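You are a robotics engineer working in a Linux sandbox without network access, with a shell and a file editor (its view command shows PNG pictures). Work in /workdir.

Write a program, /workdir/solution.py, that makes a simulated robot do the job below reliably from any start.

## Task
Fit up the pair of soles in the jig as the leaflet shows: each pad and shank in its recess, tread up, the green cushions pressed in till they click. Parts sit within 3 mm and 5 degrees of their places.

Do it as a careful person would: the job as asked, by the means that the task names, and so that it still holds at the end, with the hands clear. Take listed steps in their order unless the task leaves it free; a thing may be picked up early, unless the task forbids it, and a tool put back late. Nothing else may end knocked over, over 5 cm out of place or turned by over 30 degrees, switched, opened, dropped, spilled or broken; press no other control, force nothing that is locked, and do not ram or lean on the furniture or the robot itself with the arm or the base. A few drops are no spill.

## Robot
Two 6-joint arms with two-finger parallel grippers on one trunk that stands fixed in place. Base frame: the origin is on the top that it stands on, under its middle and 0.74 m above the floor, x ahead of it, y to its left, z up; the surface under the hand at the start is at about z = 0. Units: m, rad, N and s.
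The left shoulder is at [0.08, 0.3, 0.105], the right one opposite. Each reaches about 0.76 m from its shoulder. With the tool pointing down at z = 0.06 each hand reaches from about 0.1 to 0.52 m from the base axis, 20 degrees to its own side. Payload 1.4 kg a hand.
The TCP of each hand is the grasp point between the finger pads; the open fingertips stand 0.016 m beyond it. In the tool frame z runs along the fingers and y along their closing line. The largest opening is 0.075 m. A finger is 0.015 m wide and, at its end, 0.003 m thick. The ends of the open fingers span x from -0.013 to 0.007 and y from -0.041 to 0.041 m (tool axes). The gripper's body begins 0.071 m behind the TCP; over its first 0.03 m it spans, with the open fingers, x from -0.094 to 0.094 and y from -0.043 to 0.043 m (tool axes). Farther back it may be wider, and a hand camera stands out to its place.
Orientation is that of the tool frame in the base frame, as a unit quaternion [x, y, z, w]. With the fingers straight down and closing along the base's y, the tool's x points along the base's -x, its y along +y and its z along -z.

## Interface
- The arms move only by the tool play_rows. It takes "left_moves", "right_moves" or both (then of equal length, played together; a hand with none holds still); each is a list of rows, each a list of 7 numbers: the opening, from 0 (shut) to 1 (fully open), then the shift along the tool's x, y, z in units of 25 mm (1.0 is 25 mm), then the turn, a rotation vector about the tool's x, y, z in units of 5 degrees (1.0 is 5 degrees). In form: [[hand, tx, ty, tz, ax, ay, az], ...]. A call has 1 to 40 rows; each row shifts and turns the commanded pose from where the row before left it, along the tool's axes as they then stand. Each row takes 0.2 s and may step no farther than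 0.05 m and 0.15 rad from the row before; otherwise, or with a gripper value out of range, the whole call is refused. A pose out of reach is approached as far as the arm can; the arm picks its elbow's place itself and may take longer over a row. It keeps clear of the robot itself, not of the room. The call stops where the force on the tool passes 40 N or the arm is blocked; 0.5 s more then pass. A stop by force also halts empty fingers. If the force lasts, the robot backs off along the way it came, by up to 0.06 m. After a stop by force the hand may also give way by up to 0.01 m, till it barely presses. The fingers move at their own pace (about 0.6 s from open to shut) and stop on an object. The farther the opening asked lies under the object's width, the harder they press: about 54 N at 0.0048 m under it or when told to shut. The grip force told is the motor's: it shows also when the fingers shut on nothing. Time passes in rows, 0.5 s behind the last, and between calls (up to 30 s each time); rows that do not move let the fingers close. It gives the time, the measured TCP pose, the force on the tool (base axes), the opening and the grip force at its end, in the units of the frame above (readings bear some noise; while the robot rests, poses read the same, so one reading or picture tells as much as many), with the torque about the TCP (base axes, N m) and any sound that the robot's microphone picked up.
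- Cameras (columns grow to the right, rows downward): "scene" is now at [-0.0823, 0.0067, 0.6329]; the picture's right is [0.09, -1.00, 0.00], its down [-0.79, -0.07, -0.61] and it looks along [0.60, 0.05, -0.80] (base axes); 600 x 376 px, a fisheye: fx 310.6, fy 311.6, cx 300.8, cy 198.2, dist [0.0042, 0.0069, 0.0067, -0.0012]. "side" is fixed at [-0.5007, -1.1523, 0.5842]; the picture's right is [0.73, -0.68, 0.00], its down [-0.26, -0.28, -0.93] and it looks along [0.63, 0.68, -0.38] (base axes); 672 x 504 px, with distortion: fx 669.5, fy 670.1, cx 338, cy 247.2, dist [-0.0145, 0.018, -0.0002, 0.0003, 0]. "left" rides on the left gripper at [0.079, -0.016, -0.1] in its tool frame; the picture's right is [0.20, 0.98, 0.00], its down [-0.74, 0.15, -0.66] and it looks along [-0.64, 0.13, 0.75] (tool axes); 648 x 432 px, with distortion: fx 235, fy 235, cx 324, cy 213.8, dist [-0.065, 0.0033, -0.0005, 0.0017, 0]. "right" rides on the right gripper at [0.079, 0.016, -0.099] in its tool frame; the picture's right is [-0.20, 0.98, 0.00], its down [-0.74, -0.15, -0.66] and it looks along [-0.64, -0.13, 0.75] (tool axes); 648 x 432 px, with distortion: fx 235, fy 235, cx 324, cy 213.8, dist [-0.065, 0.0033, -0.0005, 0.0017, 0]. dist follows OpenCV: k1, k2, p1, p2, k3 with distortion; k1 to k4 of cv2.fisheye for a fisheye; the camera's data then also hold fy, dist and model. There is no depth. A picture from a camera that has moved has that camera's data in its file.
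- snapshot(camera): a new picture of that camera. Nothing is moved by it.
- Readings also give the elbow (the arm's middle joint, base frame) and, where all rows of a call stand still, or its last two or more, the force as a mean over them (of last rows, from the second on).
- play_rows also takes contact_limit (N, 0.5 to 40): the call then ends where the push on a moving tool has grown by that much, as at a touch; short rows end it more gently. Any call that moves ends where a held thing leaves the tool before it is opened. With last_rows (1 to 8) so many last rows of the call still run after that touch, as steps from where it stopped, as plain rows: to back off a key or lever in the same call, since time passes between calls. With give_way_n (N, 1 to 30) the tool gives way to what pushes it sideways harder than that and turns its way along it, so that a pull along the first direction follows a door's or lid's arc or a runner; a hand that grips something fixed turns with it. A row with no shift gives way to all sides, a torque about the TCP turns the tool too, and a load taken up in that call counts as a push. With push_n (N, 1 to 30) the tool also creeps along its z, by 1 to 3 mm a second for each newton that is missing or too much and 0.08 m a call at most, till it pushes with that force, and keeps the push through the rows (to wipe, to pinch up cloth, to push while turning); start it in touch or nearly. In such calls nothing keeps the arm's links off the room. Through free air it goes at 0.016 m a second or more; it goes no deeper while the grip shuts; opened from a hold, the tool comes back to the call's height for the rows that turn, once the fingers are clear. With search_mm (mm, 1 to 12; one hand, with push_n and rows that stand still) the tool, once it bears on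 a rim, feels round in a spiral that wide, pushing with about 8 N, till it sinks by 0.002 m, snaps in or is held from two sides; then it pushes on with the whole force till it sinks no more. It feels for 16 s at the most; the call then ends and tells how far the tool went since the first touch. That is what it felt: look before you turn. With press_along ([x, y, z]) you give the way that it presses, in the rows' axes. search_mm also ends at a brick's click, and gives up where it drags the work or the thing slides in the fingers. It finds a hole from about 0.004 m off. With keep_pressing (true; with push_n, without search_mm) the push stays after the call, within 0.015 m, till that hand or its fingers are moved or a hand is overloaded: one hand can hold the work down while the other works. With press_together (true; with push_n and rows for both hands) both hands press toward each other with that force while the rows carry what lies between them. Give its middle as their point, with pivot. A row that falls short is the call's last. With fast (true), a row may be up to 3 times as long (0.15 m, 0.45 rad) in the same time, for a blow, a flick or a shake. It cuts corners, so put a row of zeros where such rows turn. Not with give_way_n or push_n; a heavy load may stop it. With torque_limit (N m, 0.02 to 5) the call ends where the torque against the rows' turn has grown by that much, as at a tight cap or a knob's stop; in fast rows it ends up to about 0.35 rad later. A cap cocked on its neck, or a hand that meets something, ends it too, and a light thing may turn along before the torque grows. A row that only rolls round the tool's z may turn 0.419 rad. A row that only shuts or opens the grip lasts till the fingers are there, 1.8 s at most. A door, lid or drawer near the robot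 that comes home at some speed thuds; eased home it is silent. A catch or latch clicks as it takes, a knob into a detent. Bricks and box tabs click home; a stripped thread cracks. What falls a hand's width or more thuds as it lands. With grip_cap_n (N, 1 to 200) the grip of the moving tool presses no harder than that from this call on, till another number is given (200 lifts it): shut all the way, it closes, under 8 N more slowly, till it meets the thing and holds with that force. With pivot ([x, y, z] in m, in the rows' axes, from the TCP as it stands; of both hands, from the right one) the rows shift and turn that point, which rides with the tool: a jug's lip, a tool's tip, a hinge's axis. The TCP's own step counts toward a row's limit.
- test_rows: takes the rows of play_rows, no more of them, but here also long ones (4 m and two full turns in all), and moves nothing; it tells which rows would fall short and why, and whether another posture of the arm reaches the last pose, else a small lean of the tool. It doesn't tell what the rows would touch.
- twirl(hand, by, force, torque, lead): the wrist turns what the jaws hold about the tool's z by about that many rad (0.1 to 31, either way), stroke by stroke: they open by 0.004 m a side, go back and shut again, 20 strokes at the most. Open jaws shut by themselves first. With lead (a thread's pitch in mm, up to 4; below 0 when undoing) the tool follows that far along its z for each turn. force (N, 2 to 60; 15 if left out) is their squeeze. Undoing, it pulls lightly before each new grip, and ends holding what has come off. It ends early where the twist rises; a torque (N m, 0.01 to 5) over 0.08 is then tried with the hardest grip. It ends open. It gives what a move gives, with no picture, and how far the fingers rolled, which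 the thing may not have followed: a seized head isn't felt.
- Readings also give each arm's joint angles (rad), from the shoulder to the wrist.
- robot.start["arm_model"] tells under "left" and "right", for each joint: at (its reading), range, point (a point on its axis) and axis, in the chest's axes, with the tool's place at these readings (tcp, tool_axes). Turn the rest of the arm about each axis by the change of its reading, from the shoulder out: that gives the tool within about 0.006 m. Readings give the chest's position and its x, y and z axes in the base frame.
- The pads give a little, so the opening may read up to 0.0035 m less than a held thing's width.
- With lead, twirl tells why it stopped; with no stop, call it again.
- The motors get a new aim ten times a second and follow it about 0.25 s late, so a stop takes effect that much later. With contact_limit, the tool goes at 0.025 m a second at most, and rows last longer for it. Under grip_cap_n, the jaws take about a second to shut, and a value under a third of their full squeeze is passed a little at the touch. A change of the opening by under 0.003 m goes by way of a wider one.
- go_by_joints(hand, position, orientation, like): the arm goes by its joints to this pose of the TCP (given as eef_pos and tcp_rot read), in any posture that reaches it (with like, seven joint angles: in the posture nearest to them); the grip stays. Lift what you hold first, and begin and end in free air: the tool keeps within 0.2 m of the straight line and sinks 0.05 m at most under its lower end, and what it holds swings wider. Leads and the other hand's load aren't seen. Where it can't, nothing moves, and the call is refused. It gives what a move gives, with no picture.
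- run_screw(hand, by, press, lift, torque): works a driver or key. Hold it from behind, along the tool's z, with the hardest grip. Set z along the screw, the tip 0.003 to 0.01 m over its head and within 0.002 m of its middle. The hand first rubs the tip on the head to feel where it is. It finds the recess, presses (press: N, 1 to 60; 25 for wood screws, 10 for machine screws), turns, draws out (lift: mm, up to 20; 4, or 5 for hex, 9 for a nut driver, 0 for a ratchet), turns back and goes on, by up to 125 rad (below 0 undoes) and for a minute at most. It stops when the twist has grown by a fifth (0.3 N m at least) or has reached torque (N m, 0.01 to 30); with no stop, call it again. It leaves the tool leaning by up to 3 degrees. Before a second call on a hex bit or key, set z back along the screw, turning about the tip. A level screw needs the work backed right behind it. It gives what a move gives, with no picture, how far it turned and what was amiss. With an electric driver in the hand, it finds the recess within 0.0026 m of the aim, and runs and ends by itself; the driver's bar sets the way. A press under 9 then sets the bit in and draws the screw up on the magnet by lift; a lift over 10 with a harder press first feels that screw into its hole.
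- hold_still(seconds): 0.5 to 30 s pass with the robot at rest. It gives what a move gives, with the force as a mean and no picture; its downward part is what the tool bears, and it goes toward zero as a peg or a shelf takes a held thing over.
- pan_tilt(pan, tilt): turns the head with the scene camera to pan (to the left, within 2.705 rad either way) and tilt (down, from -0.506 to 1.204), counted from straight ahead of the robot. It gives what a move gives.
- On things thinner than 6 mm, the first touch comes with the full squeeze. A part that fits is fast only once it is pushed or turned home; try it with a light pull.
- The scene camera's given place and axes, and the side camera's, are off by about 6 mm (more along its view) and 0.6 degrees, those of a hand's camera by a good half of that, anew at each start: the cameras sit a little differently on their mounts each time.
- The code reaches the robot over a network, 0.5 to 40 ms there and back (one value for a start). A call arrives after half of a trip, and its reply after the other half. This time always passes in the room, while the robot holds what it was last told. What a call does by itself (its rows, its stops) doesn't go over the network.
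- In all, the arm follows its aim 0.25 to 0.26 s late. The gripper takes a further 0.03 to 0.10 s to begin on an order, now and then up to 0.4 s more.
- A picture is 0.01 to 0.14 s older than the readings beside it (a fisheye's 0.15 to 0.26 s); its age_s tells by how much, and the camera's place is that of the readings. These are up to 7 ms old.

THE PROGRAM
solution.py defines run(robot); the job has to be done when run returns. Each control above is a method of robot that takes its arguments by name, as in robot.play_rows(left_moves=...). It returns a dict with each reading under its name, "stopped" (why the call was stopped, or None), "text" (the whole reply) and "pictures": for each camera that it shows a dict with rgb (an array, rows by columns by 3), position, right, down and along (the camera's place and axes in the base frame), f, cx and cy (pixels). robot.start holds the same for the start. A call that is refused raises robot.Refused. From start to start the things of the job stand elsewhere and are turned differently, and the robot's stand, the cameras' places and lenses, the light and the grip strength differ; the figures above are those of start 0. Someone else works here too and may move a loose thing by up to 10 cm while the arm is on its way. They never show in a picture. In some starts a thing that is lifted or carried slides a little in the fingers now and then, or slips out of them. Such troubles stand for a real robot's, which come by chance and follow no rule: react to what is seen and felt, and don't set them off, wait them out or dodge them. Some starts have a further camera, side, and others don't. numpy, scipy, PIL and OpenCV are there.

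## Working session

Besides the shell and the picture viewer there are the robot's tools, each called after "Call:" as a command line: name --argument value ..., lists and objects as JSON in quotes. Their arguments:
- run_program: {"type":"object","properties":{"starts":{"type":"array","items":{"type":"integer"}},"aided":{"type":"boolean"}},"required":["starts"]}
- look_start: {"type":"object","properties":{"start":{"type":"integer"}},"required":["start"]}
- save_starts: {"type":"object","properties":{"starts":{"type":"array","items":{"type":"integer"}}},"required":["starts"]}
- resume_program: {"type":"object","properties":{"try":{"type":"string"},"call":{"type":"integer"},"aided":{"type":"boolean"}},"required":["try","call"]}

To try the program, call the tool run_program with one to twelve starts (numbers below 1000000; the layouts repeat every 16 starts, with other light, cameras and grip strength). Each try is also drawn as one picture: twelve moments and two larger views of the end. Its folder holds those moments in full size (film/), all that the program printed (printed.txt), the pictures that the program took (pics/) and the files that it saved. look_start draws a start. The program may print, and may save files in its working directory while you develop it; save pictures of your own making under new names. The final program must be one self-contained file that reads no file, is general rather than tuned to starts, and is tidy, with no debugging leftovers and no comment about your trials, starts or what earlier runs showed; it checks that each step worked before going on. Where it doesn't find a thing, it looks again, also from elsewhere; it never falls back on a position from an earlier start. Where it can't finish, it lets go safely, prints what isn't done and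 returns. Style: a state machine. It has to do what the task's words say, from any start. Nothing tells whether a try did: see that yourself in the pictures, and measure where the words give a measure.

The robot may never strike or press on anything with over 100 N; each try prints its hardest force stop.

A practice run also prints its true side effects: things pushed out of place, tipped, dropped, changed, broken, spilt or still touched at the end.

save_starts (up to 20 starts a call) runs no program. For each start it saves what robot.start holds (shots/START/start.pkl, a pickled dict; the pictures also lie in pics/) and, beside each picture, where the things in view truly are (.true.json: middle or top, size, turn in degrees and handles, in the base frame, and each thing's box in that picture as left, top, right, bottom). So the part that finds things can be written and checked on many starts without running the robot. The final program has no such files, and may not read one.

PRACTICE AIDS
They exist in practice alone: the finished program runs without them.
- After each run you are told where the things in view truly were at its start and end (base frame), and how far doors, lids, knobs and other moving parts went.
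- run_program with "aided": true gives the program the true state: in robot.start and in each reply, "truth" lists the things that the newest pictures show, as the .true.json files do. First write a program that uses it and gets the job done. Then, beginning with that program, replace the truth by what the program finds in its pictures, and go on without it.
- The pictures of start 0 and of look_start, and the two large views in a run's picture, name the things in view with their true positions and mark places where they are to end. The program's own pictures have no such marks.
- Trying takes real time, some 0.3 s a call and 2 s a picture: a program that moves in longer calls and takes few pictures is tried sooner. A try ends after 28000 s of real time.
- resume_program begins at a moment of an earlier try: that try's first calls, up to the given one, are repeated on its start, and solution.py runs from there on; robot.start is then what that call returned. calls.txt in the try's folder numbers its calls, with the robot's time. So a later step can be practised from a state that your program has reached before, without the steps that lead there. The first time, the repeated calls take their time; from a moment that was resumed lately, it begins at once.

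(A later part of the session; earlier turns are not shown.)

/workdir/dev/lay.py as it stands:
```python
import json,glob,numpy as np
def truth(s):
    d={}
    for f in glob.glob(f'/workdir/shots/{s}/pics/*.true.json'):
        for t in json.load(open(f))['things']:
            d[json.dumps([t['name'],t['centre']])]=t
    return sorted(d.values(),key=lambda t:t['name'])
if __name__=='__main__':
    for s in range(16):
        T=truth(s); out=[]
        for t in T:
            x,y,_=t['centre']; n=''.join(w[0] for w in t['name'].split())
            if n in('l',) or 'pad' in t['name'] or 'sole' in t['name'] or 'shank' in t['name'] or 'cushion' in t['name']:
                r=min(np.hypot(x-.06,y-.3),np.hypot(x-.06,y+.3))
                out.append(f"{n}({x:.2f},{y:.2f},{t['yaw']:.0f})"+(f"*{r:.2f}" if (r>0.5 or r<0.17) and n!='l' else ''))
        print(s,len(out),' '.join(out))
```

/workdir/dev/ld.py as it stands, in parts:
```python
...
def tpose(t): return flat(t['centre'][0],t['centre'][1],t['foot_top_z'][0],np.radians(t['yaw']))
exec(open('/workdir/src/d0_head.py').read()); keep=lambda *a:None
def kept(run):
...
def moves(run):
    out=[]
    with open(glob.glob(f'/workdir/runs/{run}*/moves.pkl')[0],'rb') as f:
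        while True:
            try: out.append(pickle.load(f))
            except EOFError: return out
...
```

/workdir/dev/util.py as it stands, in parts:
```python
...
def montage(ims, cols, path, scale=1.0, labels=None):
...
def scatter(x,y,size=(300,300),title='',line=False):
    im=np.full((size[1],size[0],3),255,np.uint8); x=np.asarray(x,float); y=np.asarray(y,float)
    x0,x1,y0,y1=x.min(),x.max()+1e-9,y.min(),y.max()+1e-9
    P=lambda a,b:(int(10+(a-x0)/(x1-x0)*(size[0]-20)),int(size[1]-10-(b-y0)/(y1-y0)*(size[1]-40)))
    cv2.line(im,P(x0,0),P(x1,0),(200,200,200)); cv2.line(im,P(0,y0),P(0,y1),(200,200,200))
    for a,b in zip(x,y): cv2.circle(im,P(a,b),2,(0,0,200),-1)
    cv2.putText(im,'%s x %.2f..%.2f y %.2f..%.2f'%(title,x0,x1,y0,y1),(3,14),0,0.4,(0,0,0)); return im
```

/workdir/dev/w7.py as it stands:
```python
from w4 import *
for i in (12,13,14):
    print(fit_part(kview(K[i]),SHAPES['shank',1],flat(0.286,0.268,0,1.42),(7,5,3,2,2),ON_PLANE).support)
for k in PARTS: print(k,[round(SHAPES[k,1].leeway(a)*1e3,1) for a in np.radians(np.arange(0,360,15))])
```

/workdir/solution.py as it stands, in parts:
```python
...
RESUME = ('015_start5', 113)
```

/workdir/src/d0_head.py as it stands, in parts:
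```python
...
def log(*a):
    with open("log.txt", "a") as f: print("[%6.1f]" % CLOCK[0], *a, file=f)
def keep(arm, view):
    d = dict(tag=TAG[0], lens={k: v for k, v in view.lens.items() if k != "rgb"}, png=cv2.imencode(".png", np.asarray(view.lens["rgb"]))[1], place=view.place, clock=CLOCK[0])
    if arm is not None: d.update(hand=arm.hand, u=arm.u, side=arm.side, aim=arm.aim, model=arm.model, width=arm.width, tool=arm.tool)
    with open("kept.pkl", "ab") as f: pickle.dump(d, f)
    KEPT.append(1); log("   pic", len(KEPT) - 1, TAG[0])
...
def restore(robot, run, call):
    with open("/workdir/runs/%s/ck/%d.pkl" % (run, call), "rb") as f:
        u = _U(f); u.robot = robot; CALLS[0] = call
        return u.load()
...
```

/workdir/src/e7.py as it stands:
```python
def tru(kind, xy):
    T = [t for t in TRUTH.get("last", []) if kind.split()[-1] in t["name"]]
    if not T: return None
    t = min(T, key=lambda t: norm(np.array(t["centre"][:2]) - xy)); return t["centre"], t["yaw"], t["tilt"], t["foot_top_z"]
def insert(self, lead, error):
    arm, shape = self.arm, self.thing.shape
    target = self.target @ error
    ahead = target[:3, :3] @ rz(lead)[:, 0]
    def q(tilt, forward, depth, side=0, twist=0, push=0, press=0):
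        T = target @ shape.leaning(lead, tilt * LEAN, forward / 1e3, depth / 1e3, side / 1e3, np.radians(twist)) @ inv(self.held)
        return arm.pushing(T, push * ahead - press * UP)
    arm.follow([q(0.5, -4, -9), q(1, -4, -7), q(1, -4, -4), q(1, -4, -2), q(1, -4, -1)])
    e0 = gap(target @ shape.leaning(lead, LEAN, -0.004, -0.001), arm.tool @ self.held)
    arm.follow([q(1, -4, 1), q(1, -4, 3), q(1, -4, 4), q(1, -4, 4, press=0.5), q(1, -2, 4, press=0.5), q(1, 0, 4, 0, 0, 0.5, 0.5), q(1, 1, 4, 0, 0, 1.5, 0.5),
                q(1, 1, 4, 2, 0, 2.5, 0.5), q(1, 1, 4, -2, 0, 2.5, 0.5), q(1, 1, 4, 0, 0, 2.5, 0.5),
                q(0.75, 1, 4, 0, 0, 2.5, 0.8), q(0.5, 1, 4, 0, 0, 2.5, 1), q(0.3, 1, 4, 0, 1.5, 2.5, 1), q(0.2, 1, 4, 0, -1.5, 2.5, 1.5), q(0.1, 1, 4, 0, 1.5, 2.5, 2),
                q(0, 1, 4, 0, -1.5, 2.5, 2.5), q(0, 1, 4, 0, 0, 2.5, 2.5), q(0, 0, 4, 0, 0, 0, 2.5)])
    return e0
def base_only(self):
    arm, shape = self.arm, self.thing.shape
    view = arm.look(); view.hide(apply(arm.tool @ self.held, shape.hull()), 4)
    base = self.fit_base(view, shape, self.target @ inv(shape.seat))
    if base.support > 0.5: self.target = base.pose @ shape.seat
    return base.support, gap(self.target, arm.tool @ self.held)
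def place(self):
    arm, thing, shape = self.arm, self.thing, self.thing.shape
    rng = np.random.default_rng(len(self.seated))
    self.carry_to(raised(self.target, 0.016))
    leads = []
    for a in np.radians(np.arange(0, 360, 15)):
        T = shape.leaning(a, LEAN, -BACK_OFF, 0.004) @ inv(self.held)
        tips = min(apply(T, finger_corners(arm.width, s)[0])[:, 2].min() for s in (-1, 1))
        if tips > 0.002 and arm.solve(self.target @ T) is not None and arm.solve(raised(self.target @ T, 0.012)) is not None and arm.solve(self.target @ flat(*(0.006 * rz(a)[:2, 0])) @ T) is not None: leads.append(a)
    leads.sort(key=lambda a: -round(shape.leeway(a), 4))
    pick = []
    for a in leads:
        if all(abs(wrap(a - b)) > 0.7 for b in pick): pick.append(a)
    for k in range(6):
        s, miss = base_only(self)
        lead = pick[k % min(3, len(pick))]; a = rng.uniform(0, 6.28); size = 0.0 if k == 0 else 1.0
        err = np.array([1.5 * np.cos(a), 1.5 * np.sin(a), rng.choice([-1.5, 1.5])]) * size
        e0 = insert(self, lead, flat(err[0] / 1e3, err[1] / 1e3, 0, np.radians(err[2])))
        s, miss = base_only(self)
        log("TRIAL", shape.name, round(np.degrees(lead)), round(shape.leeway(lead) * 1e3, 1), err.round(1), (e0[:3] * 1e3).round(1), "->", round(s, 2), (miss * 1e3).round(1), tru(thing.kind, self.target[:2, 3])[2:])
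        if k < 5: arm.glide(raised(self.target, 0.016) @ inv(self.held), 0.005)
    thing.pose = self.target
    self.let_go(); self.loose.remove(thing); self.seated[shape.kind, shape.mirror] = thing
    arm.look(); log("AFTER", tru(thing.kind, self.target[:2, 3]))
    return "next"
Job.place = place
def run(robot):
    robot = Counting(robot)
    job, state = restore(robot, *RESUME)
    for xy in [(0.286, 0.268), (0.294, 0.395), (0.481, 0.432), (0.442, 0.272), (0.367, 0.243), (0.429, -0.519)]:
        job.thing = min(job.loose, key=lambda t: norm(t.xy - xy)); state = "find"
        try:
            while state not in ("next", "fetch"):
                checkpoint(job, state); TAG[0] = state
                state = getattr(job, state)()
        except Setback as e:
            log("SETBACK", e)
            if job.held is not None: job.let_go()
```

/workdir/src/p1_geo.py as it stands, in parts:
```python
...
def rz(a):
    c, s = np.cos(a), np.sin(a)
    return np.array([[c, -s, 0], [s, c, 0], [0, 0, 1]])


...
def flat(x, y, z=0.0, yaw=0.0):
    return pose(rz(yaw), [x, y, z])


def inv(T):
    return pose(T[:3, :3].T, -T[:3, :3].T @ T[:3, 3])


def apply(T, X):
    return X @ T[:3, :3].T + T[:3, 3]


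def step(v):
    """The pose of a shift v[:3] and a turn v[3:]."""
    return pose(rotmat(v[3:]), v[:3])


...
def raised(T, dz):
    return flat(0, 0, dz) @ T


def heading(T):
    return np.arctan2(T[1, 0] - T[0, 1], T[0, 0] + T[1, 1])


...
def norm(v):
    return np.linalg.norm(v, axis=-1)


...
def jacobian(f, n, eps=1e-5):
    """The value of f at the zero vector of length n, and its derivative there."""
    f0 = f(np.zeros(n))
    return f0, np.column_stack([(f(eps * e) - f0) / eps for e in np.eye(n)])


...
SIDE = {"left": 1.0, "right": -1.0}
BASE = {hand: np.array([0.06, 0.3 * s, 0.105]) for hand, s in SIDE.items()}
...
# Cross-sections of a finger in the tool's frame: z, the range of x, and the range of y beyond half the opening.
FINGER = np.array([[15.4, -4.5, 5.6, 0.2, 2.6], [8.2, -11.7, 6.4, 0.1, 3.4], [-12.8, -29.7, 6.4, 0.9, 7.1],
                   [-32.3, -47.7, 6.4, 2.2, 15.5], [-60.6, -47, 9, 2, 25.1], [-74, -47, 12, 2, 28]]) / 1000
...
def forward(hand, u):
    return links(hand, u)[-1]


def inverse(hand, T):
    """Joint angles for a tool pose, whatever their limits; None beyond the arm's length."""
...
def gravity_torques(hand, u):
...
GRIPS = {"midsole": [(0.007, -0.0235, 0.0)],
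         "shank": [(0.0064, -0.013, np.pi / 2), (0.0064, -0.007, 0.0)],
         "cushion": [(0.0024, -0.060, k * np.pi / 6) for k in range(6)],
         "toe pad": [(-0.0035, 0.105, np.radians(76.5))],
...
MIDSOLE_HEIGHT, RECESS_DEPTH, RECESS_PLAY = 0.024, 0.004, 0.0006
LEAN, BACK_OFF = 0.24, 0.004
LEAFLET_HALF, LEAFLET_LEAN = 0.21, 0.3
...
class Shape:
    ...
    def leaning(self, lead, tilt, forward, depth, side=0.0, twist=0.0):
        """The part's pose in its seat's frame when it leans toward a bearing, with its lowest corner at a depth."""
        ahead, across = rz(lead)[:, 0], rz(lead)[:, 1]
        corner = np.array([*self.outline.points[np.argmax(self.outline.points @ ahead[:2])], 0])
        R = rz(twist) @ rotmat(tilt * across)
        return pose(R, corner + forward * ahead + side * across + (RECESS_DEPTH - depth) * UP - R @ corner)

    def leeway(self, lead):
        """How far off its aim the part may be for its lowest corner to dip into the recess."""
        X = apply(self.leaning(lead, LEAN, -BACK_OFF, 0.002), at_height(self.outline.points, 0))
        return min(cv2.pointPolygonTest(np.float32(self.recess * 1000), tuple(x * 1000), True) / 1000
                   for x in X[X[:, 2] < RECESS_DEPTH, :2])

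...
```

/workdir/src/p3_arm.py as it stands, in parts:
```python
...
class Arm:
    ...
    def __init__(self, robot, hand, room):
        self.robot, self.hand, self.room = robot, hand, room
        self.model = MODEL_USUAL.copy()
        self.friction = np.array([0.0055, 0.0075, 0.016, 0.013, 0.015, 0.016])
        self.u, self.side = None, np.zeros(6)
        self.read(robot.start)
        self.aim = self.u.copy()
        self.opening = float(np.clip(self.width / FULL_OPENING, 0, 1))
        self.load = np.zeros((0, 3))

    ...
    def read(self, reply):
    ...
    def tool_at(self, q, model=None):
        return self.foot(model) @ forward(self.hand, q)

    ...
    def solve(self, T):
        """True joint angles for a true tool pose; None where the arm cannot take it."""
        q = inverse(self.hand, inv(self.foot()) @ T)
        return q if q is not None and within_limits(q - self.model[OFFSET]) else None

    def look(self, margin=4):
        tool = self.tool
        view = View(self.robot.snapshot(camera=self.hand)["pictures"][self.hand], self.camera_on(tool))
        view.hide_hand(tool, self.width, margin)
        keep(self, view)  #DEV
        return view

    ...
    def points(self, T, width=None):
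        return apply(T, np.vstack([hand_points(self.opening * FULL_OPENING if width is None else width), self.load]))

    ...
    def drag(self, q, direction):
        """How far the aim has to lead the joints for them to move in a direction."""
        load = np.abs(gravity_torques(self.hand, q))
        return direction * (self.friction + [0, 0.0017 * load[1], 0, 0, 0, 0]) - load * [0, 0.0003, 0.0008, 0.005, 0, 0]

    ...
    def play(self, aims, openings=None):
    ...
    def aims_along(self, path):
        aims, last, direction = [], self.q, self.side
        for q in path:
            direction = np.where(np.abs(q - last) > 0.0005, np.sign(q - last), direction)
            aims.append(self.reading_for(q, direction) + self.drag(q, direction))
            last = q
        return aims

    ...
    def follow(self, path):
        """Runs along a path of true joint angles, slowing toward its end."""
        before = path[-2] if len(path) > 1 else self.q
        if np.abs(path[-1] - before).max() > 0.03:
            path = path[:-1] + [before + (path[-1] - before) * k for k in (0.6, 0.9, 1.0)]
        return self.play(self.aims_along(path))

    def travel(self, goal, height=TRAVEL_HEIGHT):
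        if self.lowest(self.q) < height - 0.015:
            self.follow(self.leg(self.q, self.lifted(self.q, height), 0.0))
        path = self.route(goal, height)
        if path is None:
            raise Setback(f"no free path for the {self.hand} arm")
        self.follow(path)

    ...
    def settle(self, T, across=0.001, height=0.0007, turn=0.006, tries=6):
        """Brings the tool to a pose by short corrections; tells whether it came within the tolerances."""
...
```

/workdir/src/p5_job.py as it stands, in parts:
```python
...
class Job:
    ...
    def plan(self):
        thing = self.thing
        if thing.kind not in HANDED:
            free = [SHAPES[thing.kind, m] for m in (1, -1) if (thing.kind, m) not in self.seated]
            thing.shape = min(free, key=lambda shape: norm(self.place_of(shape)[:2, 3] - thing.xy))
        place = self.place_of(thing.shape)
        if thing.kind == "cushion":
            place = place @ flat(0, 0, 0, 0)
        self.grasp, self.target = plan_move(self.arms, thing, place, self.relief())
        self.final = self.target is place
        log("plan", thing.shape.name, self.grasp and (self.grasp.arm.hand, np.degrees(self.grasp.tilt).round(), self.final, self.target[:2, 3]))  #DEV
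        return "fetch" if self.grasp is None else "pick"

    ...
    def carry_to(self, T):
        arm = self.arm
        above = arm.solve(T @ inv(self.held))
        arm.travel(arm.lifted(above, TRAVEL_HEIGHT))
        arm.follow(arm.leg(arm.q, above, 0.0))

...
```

```bash
cd /workdir/dev; cat > w1.py <<'E'
from ld import *
M=moves(sys.argv[1])
for hand in SIDE:
    R=[m for m in M if m[0]==hand and not (m[1]=='place' and m[5]>15 and m[5]<20 or m[1]=='place' and m[5]==5) and m[1]!='set_down']
    if len(R)<10: continue
    A=[];b=[];meta=[]
    for h,tag,u0,aim0,aims,n,u1,f in R:
        aim=aims[-1]; prev=aims[0] if len(aims)>1 else aim0
        d=aim-prev; moved=u1-u0
        T=forward(hand,aim)
        def g(v):
            D=step(v); D[:3,3]+=BASE[hand]-D[:3,:3]@BASE[hand]
            return inverse(hand,D@T)
        try: _,J=jacobian(g,6)
        except Exception: continue
        tau=gravity_torques(hand,u1)
        for j in range(6):
            if abs(d[j])>0.003 and abs(moved[j])>0.005 and np.sign(d[j])==np.sign(moved[j]):
                s=np.sign(d[j]); row=np.zeros(6+18)
                row[:6]=-J[j]; row[6+j]=s; row[12+j]=s*abs(tau[j]); row[18+j]=tau[j]
                A.append(row); b.append(aim[j]-u1[j]); meta.append((j,s,tau[j],d[j]))
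    A=np.array(A);b=np.array(b);meta=np.array(meta); ims=[]
    for name,cols in (('noD',np.r_[6:24]),('D',np.r_[0:24])):
        w=np.ones(len(b))
        for _ in range(5):
            x=np.linalg.solve((A[:,cols]*w[:,None]).T@A[:,cols]+1e-2*np.eye(len(cols)),(A[:,cols]*w[:,None]).T@b); r=b-A[:,cols]@x; w=1/(1+(r/0.003)**2)
        print(hand,name,len(b),'mad',[round(1.48e3*float(np.median(np.abs(r[meta[:,0]==j]))),1) for j in range(6)])
        print((x*1e3).round(1).reshape(-1,6))
    if hand=='left':
      for j in range(6):
        k=meta[:,0]==j; ims.append(scatter(meta[k,2] if j not in(0,5) else np.arange(k.sum()),b[k]*1e3,(420,300),title=str(j)))
      montage(ims,3,'/workdir/v/a.png')
E
python w1.py 019
```

```text
left noD 304 mad [2.2, 5.9, 9.6, 3.2, 4.4, 4.1]
[[ 7.3  5.7 -9.1 13.9 15.4 15.4]
 [ 0.   2.1  5.1 12.1 -3.9  0. ]
 [ 0.  -0.7  0.2 17.4 -8.2  0. ]]
left D 304 mad [2.5, 5.4, 7.0, 2.9, 2.8, 3.1]
[[ -0.1  -1.3  -0.2   1.8   1.2   2.3]
 [  6.9   6.1 -10.7  14.3  15.   15.4]
 [  0.    2.1   5.7  12.1  -6.7   0. ]
 [  0.   -0.3  -0.   16.8   2.8   0. ]]
right noD 169 mad [1.8, 5.8, 5.2, 7.2, 2.2, 3.5]
[[  6.9   5.2  -3.4  17.   11.4  14.4]
 [  0.    2.    4.4  18.    9.8   0. ]
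 [  0.   -0.3  -1.2  68.6 -16.9   0. ]]
right D 169 mad [1.4, 4.2, 4.3, 6.1, 2.6, 3.8]
[[ 0.7  0.4 -2.4  2.9 -0.8  0.2]
 [ 6.7  6.3 -5.7 16.1 11.2 14.5]
 [ 0.   1.9  4.8 -5.2  7.1  0. ]
 [ 0.  -0.2 -0.5  3.   5.9  0. ]]
```

View /workdir/v/a.png

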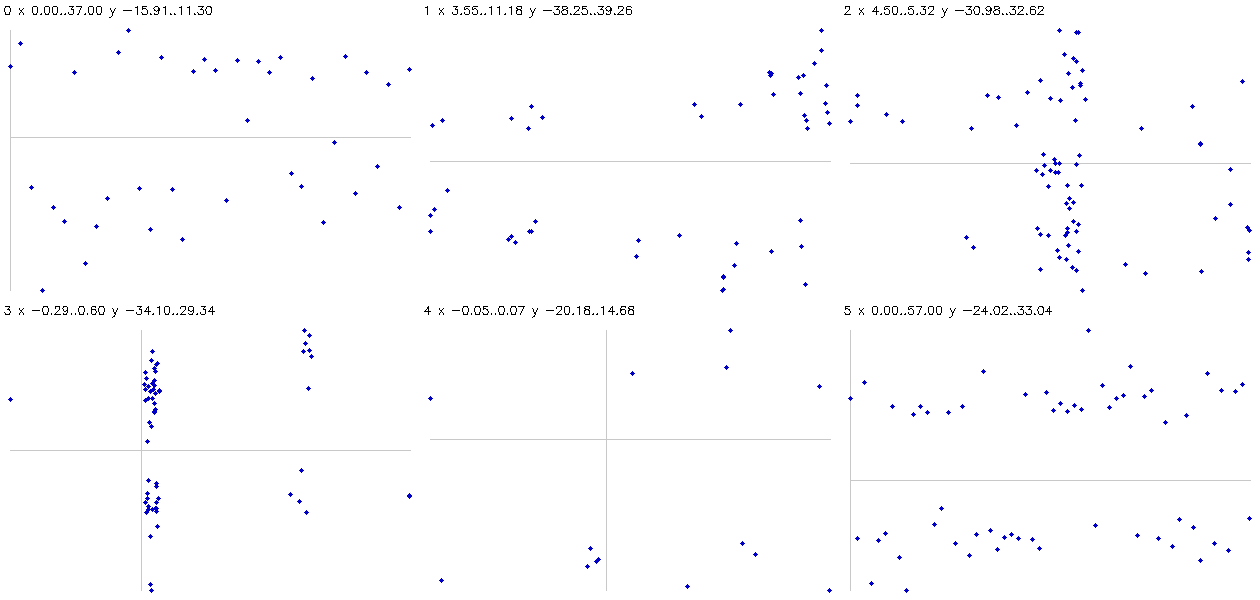

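```bash
cd /workdir; python - <<'E'
p='/workdir/src/p1_geo.py'; s=open(p).read()
s=s.replace("[[15.4, -4.5, 5.6, 0.2, 2.6], [8.2,","[[16.1, -4.2, 5.6, 0.2, 2.6], [8.2,")
s=s.replace("LEAN, BACK_OFF = 0.24, 0.004","LEAN, BACK_OFF = 0.26, 0.006")
s=s.replace('"shank": [(0.0064, -0.013, np.pi / 2), (0.0064, -0.007, 0.0)]','"shank": [(0.0064, -0.012, 0.0)]')
s=s.replace('[(0.0024, -0.060, k * np.pi / 6) for k in range(6)]','[(0.0024, -0.060, k * np.pi / 6) for k in (-1, 0, 1)]')
open(p,'w').write(s)
p='/workdir/src/p3_arm.py'; s=open(p).read()
s=s.replace("self.friction = np.array([0.0055, 0.0075, 0.016, 0.013, 0.015, 0.016])","self.friction = np.array([0.0065, 0.007, 0.017, 0.014, 0.014, 0.015])")
s=s.replace("0.0017 * load[1]","0.0019 * load[1]")
open(p,'w').write(s)
p='/workdir/src/e7.py'; s=open(p).read()
a=s.index("    arm.follow([q(0.5, -4"); b=s.index("def base_only")
s=s[:a]+'''    b = -BACK_OFF * 1e3
    corner = np.array([*shape.outline.points[np.argmax(shape.outline.points @ rz(lead)[:2, 0])], 0])
    def where(): return ((apply(inv(target) @ arm.tool @ self.held, corner) - corner) @ rz(lead) * 1e3).round(1)
    out = []
    arm.follow([q(t, b, -13) for t in (0.25, 0.5, 0.75, 0.9, 1, 1)] + [q(1, b, d) for d in (-11, -9, -7, -5)])
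    out.append(where())
    if norm(where()[:2] - [b, 0]) > 2:
        arm.settle(target @ shape.leaning(lead, LEAN, -BACK_OFF, -0.005) @ inv(self.held), across=0.0015, height=0.0025, turn=0.015, tries=3)
        out.append(where())
    arm.follow([q(1, b, d) for d in (-3, -1, 1, 3, 4)] + [q(1, b, 4, press=f) for f in (0.7, 1.5)])
    out.append(where())
    base = q(1, b, 4, press=1.5)
    J = jacobian(lambda d: apply(arm.tool_at(base + d) @ self.held, corner), 6)[1]
    swing = np.zeros(6); swing[3:5] = np.linalg.lstsq(J[:2, 3:5], ahead[:2], rcond=None)[0]
    aims = arm.aims_along([base + swing * d for d in (0.003, 0.006, 0.009, 0.013, 0.017, 0.02)])
    arm.play([np.where(swing != 0, a, arm.aim) for a in aims])
    out.append(where())
    arm.follow([q(t, 0.5, 4, 0, 0, 2.5, 2) for t in (1, 0.9, 0.8, 0.7, 0.6, 0.5, 0.4, 0.3, 0.2, 0.1, 0)])
    out.append(where())
    arm.follow([q(0, 0.5, 4, 0, w, 2, 3) for w in (1, 2, 0, -2, -2, 0)] + [q(0, 0, 4, 0, 0, 0, 3)])
    return " ".join("(%.1f %.1f %.1f)" % tuple(o) for o in out)
'''+s[b:]
s=s.replace("(e0[:3] * 1e3).round(1)","e0").replace("if tips > 0.002 and","if tips > 0.0035 and").replace("self.carry_to(raised(self.target, 0.016))","self.carry_to(raised(self.target, 0.018))")
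s=s.replace("[1.5 * np.cos(a), 1.5 * np.sin(a), rng.choice([-1.5, 1.5])]","[1.2 * np.cos(a), 1.2 * np.sin(a), rng.choice([-1.0, 1.0])]")
s=s.replace("for k in range(6):","for k in range(5):").replace("if k < 5:","if k < 4:").replace("raised(self.target, 0.016) @","raised(self.target, 0.018) @")
s=s.replace("    leads.sort(key=lambda a: -round(shape.leeway(a), 4))","    leads.sort(key=lambda a: -round(shape.leeway(a), 4)); leads = [a for a in leads if shape.leeway(a) > 0.6 * shape.leeway(leads[0])]")
s=s.replace("""    arm.look(); log("AFTER", tru(thing.kind, self.target[:2, 3]))""","""    arm.look(); log("AFTER", tru(thing.kind, self.target[:2, 3]))
    TAG[0] = "views"; T0 = raised(arm.tool, 0.02)
    for a in (0.9, -0.9):
        qq = arm.solve(self.target @ flat(0, 0, 0, a) @ inv(self.target) @ T0)
        if qq is not None: arm.travel(qq); arm.look()""")
s=s.replace("(0.442, 0.272), (0.367, 0.243), (0.429, -0.519)","(0.367, 0.243), (0.404, -0.423), (0.429, -0.519)")
s=s.replace("    job, state = restore(robot, *RESUME)\n","    job, state = restore(robot, *RESUME)\n    for a in job.arms.values(): a.friction = np.array([0.0065, 0.007, 0.017, 0.014, 0.014, 0.015])\n")
s=s.replace('state = "find"\n','state = "find"\n')
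open(p,'w').write(s)
p='/workdir/src/p5_job.py'; s=open(p).read()
s=s.replace("""        if thing.kind == "cushion":
            place = place @ flat(0, 0, 0, 0)
""","""        if thing.kind == "cushion":
            thing.pose = flat(*thing.xy, 0, heading(place))
""")
open(p,'w').write(s)
p='/workdir/src/d0_head.py'; s=open(p).read()
s=s.replace("""    with open("kept.pkl", "ab")""","""    d["truth"] = TRUTH.get("last")
    with open("kept.pkl", "ab")""")
open(p,'w').write(s)
E
cd dev; python w7.py; cd ..; ./build.sh e7.py 015_start5 113
```

```text
0.9690293291290711
0.9477762919893592
0.9332069348693443
shank [0.7, 2.1, 3.4, 3.8, 1.5, 1.4, 2.3, 1.4, 1.5, 3.8, 3.4, 2.1, 0.7, 1.7, 2.2, 0.6, -0.4, 0.1, 1.5, 0.0, -0.3, 0.8, 2.2, 1.8]
cushion [2.4, 2.6, 2.6, 2.5, 2.5, 2.6, 2.5, 2.4, 2.6, 2.6, 2.4, 2.5, 2.7, 2.5, 2.4, 2.6, 2.6, 2.4, 2.5, 2.6, 2.5, 2.5, 2.6, 2.6]
toe pad [-0.8, -2.2, -3.4, -0.3, 3.9, 4.0, 4.4, 4.8, 4.3, -1.4, -1.0, 0.4, 1.9, 3.3, 3.2, 2.1, 0.6, -2.8, -2.0, -0.6, 0.8, 2.2, 2.2, 0.8]
inner pad [-0.8, 3.4, 4.6, 4.7, 3.5, -0.6, 0.9, 2.3, 3.5, 3.6, 2.2, 0.7, -0.7, 1.3, 4.6, 5.2, 0.2, -0.9, 0.6, 2.1, 3.5, 3.6, 2.2, 0.7]
outer pad [-0.5, 3.4, 4.6, 4.9, 1.0, -0.8, 0.6, 2.1, 3.5, 3.6, 2.2, 0.8, -0.8, 3.3, 4.5, 4.7, 1.9, 0.2, 1.5, 3.1, 4.4, 3.6, 2.3, 0.8]
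heel pad [0.6, 2.1, 3.5, 3.6, 2.4, 1.4, -0.1, 1.3, 2.6, 3.6, 3.5, 2.1, 0.6, -0.9, -0.0, 4.8, 4.5, 4.7, 4.8, 4.5, 4.5, 4.8, -0.3, -0.8]
1575 ../solution.py
```

Call:
resume_program --try "015_start5" --call 113 --aided true

```text
start 5: the program ran to its end; ended at 914 s after 427 calls; force stops 0; side effects: none; picture: runs/020_start5/film.png
truly, at the start (base frame, m): right midsole middle [0.37, 0.124, 0.012], turned -88.0 degrees; heel pad middle [0.25, -0.371, 0.006], turned -45.0 degrees; shank middle [0.286, 0.268, 0.005], turned 80.0 degrees; right outer pad middle [0.404, -0.423, 0.006], turned -93.0 degrees; right inner pad middle [0.367, 0.243, 0.006], turned 9.0 degrees; right toe pad middle [0.172, 0.248, 0.006], turned -113.0 degrees; left midsole middle [0.37, -0.264, 0.012], turned -92.0 degrees; heel pad middle [0.481, 0.432, 0.006], turned 84.0 degrees; shank middle [0.202, -0.452, 0.005], turned 75.0 degrees; left outer pad middle [0.442, 0.272, 0.006], turned 62.0 degrees; left inner pad middle [0.526, -0.422, 0.006], turned 44.0 degrees; left toe pad middle [0.429, -0.519, 0.006], turned -23.0 degrees; heel cushion middle [0.294, 0.395, 0.005], turned 78.0 degrees; heel cushion middle [0.361, -0.353, 0.005], turned -47.0 degrees; leaflet middle [0.66, -0.107, 0.133], turned -91.0 degrees
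truly, at the end (base frame, m): right midsole middle [0.369, -0.014, 0.022], turned -90.0 degrees; heel pad middle [0.25, -0.371, 0.006], turned -45.0 degrees; shank middle [0.356, -0.007, 0.035], turned -90.0 degrees; right outer pad middle [0.415, 0.011, 0.036], turned -89.0 degrees; right inner pad middle [0.426, -0.038, 0.036], turned -90.0 degrees; right toe pad middle [0.172, 0.248, 0.006], turned -113.0 degrees; left midsole middle [0.369, -0.125, 0.022], turned -89.0 degrees; heel pad middle [0.262, -0.012, 0.036], turned -88.0 degrees; shank middle [0.202, -0.452, 0.005], turned 75.0 degrees; left outer pad middle [0.442, 0.272, 0.006], turned 62.0 degrees; left inner pad middle [0.526, -0.422, 0.006], turned 44.0 degrees; left toe pad middle [0.472, -0.124, 0.037], turned -92.0 degrees; heel cushion middle [0.309, -0.011, 0.036], turned 75.0 degrees; heel cushion middle [0.361, -0.353, 0.005], turned -47.0 degrees; leaflet middle [0.66, -0.107, 0.133], turned -91.0 degrees
```

```bash
cd /workdir; grep -E "TRIAL|AFTER|SETBACK|!!|plan .*\(|gripped|width" runs/020*/log.txt | cut -c10-220; tail -5 runs/020*/printed.txt
```

```text
plan right shank ('left', np.float64(0.0), False, array([0.32, 0.14]))
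   width 25.2 of 25.3 [-1.2 -0.4 -0.3  3.2  0.7 -1.3]
   gripped 0.8 0.68 [-0.5 -0.1 -0.  -0.   0.  11.3] [ 0.   1.  -0.3 -0.8 -3.2 10. ]
plan right shank ('left', np.float64(0.0), True, array([ 0.3577, -0.009 ]))
   width 24.8 of 25.3 [ 0.4 -1.1  0.2  0.2  1.3  4. ]
   gripped 0.87 0.57 [  1.3  -0.6   0.    0.    0.  -19.4] [  0.2  -0.2   0.2   1.3   0.2 -15.4]
TRIAL right shank 135 3.9 [-0.  0. -0.] (-5.3 -0.5 7.5) (-5.0 -0.4 -1.6) (-2.1 0.5 -2.4) (3.3 0.1 0.1) -> 0.94 [-0.4 -0.7  1.2  6.4 11.2 -5.6] (1, [0.03, 0.041])
TRIAL right shank 135 3.9 [ 0.5 -1.1 -1. ] (-5.1 -0.7 7.5) (-6.4 -0.7 0.0) (-0.7 0.7 -1.3) (4.3 -0.7 1.7) -> 0.93 [ -0.1  -0.8   1.2  12.3   9.7 -22.1] (1, [0.03, 0.041])
TRIAL right shank 135 3.9 [ 1.   0.7 -1. ] (-4.8 -1.2 6.9) (-4.4 -1.5 0.2) (-2.4 -1.0 -0.3) (3.3 0.4 1.5) -> 0.94 [ -0.3  -0.9   1.2   6.1  14.1 -16.9] (1, [0.03, 0.041])
TRIAL right shank 135 3.9 [-0.2 -1.2  1. ] (-6.4 -1.0 6.1) (-5.6 -1.3 0.0) (-0.6 -0.7 -1.1) (3.1 -1.2 1.3) -> 0.94 [-0.3 -0.7  1.2  9.2 13.5 17.7] (1, [0.03, 0.041])
TRIAL right shank 135 3.9 [0.5 1.1 1. ] (-6.6 -1.2 5.1) (-6.2 -0.9 0.1) (-1.6 0.3 -1.2) (-0.9 0.3 1.4) -> 0.94 [-0.2 -0.4  1.3  6.5 14.3 15.2] (1, [0.03, 0.041])
AFTER ([0.358, -0.007, 0.035], -89.0, 0, [0.03, 0.04])
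plan right cushion ('left', np.float64(0.0), True, array([ 0.3106, -0.013 ]))
   width 28.4 of 30.0 [ -0.3  -0.2   0.2  -6.3  -5.6 -10.7]
   gripped 0.76 0.62 [ 0.6  0.3 -0.   0.   0.  -0. ] [  0.5  -0.2   0.2  -5.6  -6.3 -10.7]
TRIAL right cushion 135 2.7 [ 0.  0. -0.] (-6.5 -1.2 8.0) (-6.4 -0.2 -1.3) (-5.0 0.2 -2.1) (-0.1 -0.6 -0.2) -> 0.94 [ 0.3  0.4  1.4 15.7  6.5  0.1] (1, [0.031, 0.042])
TRIAL right cushion 285 2.6 [ 0.4 -1.1 -1. ] (-4.8 2.4 7.9) (-5.3 0.7 9.8) (-5.2 2.1 -0.1) (3.4 1.4 -0.1) (3.6 0.8 0.8) -> 0.93 [  0.3   1.6   1.6   4.4  -2.3 -40.9] (0, [0.031, 0.041])
TRIAL right cushion 135 2.7 [-1.  -0.6 -1. ] (-6.6 -1.8 7.0) (-6.5 -1.7 -0.9) (-5.1 -1.6 -1.3) (0.9 -1.6 0.5) -> 0.95 [  0.7   0.6   1.5  20.9   9.  -11.4] (1, [0.031, 0.042])
TRIAL right cushion 285 2.6 [-1.1  0.5 -1. ] (-4.4 2.1 7.2) (-8.2 -0.3 10.4) (-4.0 2.5 -0.1) (4.3 2.8 -0.0) (5.0 1.3 1.1) -> 0.95 [  0.4   1.6   1.5  -2.5  -3.4 -30.6] (0, [0.031, 0.041])
TRIAL right cushion 135 2.7 [-1.2  0.2 -1. ] (-6.7 -2.3 7.6) (-4.6 0.3 9.2) (-8.4 -1.5 -0.5) (-5.8 -1.3 -1.5) (4.1 -1.7 0.2) -> 0.95 [  0.7   0.7   1.2  17.1   6.4 -14.4] (1, [0.031, 0.041])
AFTER ([0.31, -0.013, 0.036], 75.0, 0, [0.031, 0.041])
plan right heel pad ('left', np.float64(0.0), True, array([ 0.2644, -0.013 ]))
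   width 35.1 of 36.4 [ 0.9  0.7 -1.9  2.5 -0.6  2.7]
   gripped 0.88 0.66 [ 0.1  0.3 -0.  -0.   0.  -0.7] [ 1.  -0.4 -1.9  2.5  0.6  1.9]
TRIAL right heel pad 270 4.7 [ 0. -0.  0.] (-5.1 2.7 7.5) (-5.1 0.3 8.1) (-4.8 3.2 -1.1) (-1.5 3.5 -2.2) (3.4 1.8 1.7) -> 0.96 [  0.5  -0.5   0.1 -11.4   6.1   4.2] (1, [0.03, 0.042])
TRIAL right heel pad 315 4.7 [ 1.2 -0.2  1. ] (-3.2 1.9 6.8) (-5.6 1.3 10.2) (-4.0 2.3 0.5) (-1.8 2.0 -0.4) (2.6 0.6 2.1) -> 0.95 [ 0.8 -0.3 -0.1 -4.6  5.6 18. ] (0, [0.03, 0.041])
TRIAL right heel pad 225 4.5 [ 1.   0.6 -1. ] (-7.5 2.7 7.8) (-3.6 -0.8 8.2) (-7.0 1.1 0.5) (-4.5 0.5 0.4) (4.1 -0.0 1.4) -> 0.96 [ -0.7  -0.1   0.8  -6.   19.5 -25.2] (1, [0.03, 0.042])
TRIAL right heel pad 270 4.7 [-0.9  0.8  1. ] (-5.1 2.3 6.0) (-5.5 1.0 8.0) (-4.7 1.5 -0.3) (-0.6 1.9 -1.2) (3.5 1.3 0.4) -> 0.97 [ 0.8  0.   0.5 -4.6 -4.5  6.8] (0, [0.03, 0.042])
TRIAL right heel pad 315 4.7 [ 0.4 -1.1  1. ] (-3.6 2.1 7.5) (-4.6 3.5 10.8) (-4.0 2.1 0.3) (-1.2 1.9 -0.7) (3.1 1.4 0.5) -> 0.96 [ 0.7 -0.4  0.2  0.5 -0.4 25.7] (0, [0.03, 0.041])
AFTER ([0.263, -0.014, 0.036], -88.0, 0, [0.03, 0.041])
plan right inner pad ('left', np.float64(-20.0), True, array([ 0.428 , -0.0394]))
   width 43.3 of 44.8 [  0.5  -0.1   0.4  -3.2   2.8 -21.8]
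   gripped 0.76 0.66 [ 0.2 -0.3  0.  -0.   0.   3.4] [  0.5  -0.2   0.6   4.9  -1.7 -18.1]
TRIAL right inner pad 315 5.1 [ 0. -0. -0.] (-3.9 2.0 11.2) (-4.7 -0.7 9.7) (-4.2 0.7 -1.2) (-0.1 1.3 -1.8) (4.7 2.0 0.6) -> 0.9 [ 0.5  0.1  1.6 -1.3 -4.1 -1.5] (0, [0.031, 0.043])
TRIAL right inner pad 225 3.6 [-1.2 -0.1  1. ] (-7.2 0.1 7.4) (-6.2 -0.5 -0.6) (-5.6 -0.5 -0.9) (1.9 -0.4 2.4) -> 0.92 [-0.4 -0.5  1.4 -0.3 17.8 -2. ] (1, [0.031, 0.043])
TRIAL right inner pad 165 3.4 [-0.3  1.2  1. ] (-7.5 0.2 7.5) (-7.0 0.3 -1.1) (-4.6 0.3 -1.7) (-1.2 2.2 1.7) -> 0.92 [ 0.   0.1  1.4 -2.8 13.  25.1] (1, [0.031, 0.043])
TRIAL right inner pad 315 5.1 [-0.9  0.8 -1. ] (-2.0 1.6 10.4) (-6.9 1.9 9.5) (-0.6 1.0 -0.2) (4.0 1.2 -0.9) (5.0 1.0 1.0) -> 0.91 [  0.4  -0.3   1.5   1.3  -2.8 -19.5] (0, [0.031, 0.043])
TRIAL right inner pad 225 3.6 [-1.   0.7 -1. ] (-7.8 2.4 7.4) (-8.2 -0.3 9.6) (-6.9 -0.2 -0.6) (-5.7 -0.3 -1.1) (1.8 0.4 1.5) -> 0.91 [ -0.1  -0.6   1.4  -0.3  15.4 -33.4] (1, [0.031, 0.043])
AFTER ([0.426, -0.038, 0.036], -91.0, 0, [0.03, 0.041])
plan right outer pad ('right', np.float64(-10.0), True, array([0.4169, 0.0088]))
   width 32.2 of 33.6 [-0.3 -0.3 -0.3  3.5 -0.9  5.1]
   gripped 0.71 0.62 [  0.7  -0.8  -0.    0.   -0.  -12.8] [ 0.3 -1.1 -0.3 -0.9  2.6 -7.2]
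TRIAL right outer pad 315 4.7 [-0. -0.  0.] (-5.4 -2.3 7.3) (-6.7 0.7 9.7) (-5.7 -1.4 -0.6) (-4.3 -1.5 -0.9) (3.3 0.6 1.3) -> 0.94 [  0.7   0.    0.1  -4.4  -1.7 -13.6] (0, [0.03, 0.041])
TRIAL right outer pad 240 4.4 [-0.8  0.9 -1. ] (-6.2 -0.2 7.8) (-3.3 0.9 -1.9) (1.6 0.6 -2.0) (3.4 0.1 0.2) -> 0.94 [  0.5   0.2   0.2  -7.6  -2.9 -18.3] (1, [0.03, 0.042])
TRIAL right outer pad 45 3.6 [-0.8  0.9 -1. ] (-7.1 1.0 7.3) (-4.5 0.2 -1.3) (-1.2 -0.1 -1.6) (4.0 -0.3 1.6) -> 0.96 [  0.4   0.7   0.5   6.2  -2.4 -30.6] (1, [0.03, 0.042])
TRIAL right outer pad 315 4.7 [-0.8 -0.9  1. ] (-5.4 -1.6 6.8) (-6.3 0.5 0.2) (-4.6 0.5 -0.5) (3.3 1.3 2.3) -> 0.95 [-0.2 -0.1  0.3 -8.5 -4.   2.4] (1, [0.03, 0.042])
TRIAL right outer pad 240 4.4 [-0.6 -1.1  1. ] (-6.0 -0.1 7.6) (-4.4 0.9 -0.7) (-0.3 -0.1 -1.0) (0.8 -0.8 -0.3) -> 0.92 [ 0.4  0.5 -0.1  0.2 -1.  13.7] (0, [0.03, 0.041])
AFTER ([0.415, 0.011, 0.036], -89.0, 0, [0.03, 0.041])
plan left toe pad ('right', np.float64(0.0), False, array([ 0.46, -0.3 ]))
   width 33.1 of 34.1 [ 0.9  1.  -0.7 -6.   3.   3.2]
   gripped 0.88 0.71 [-0.9  1.3  0.   0.   0.   5.8] [-0.2 -0.  -0.6 -6.6 -1.5  9. ]
plan left toe pad ('right', np.float64(0.0), True, array([ 0.4734, -0.1261]))
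   width 33.2 of 34.1 [ 1.  -0.3  0.3  5.6  3.8 -8.6]
   gripped 0.76 0.63 [-0.4 -0.1  0.  -0.  -0.  28.3] [-1.5 -0.2  0.3 -4.5  5.  19.7]
TRIAL left toe pad 210 3.2 [-0. -0.  0.] (-5.3 -1.0 6.8) (-4.4 -1.5 -2.3) (-0.3 -1.5 -3.8) (5.8 0.5 1.0) -> 0.83 [ -0.9   0.5   2.6  -2.8   7.9 -16.1] (1, [0.032, 0.044])
TRIAL left toe pad 315 2.2 [ 0.2 -1.2  1. ] (-7.5 -1.2 5.1) (-7.4 -0.5 -1.0) (-4.0 0.3 -0.9) (3.5 0.7 0.6) -> 0.81 [-0.5 -0.   0.6 -7.9 -5.2 26.5] (1, [0.03, 0.043])
TRIAL left toe pad 210 3.2 [ 0.2  1.2 -1. ] (-5.8 -1.4 7.3) (-4.8 -0.2 -2.5) (-0.9 -0.8 -3.1) (5.0 -0.3 1.6) -> 0.83 [ -0.8   0.3   2.5  -7.1  10.7 -27. ] (1, [0.032, 0.044])
TRIAL left toe pad 315 2.2 [ 0.8 -0.9 -1. ] (-7.8 0.0 6.8) (-5.8 -0.6 -1.7) (-2.7 0.3 -1.5) (3.2 1.0 0.2) -> 0.84 [ 0.3 -0.3  0.4 -4.2 -4.4  0.2] (1, [0.03, 0.042])
TRIAL left toe pad 210 3.2 [ 1.2  0.  -1. ] (-5.6 -1.9 8.0) (-5.4 -1.2 -2.4) (-1.0 -1.7 -2.7) (3.7 -1.3 3.6) -> 0.81 [  1.1   0.4   2.9   3.6  11.7 -35.9] (1, [0.033, 0.045])
AFTER ([0.472, -0.124, 0.037], -92.0, 4, [0.029, 0.046])
```

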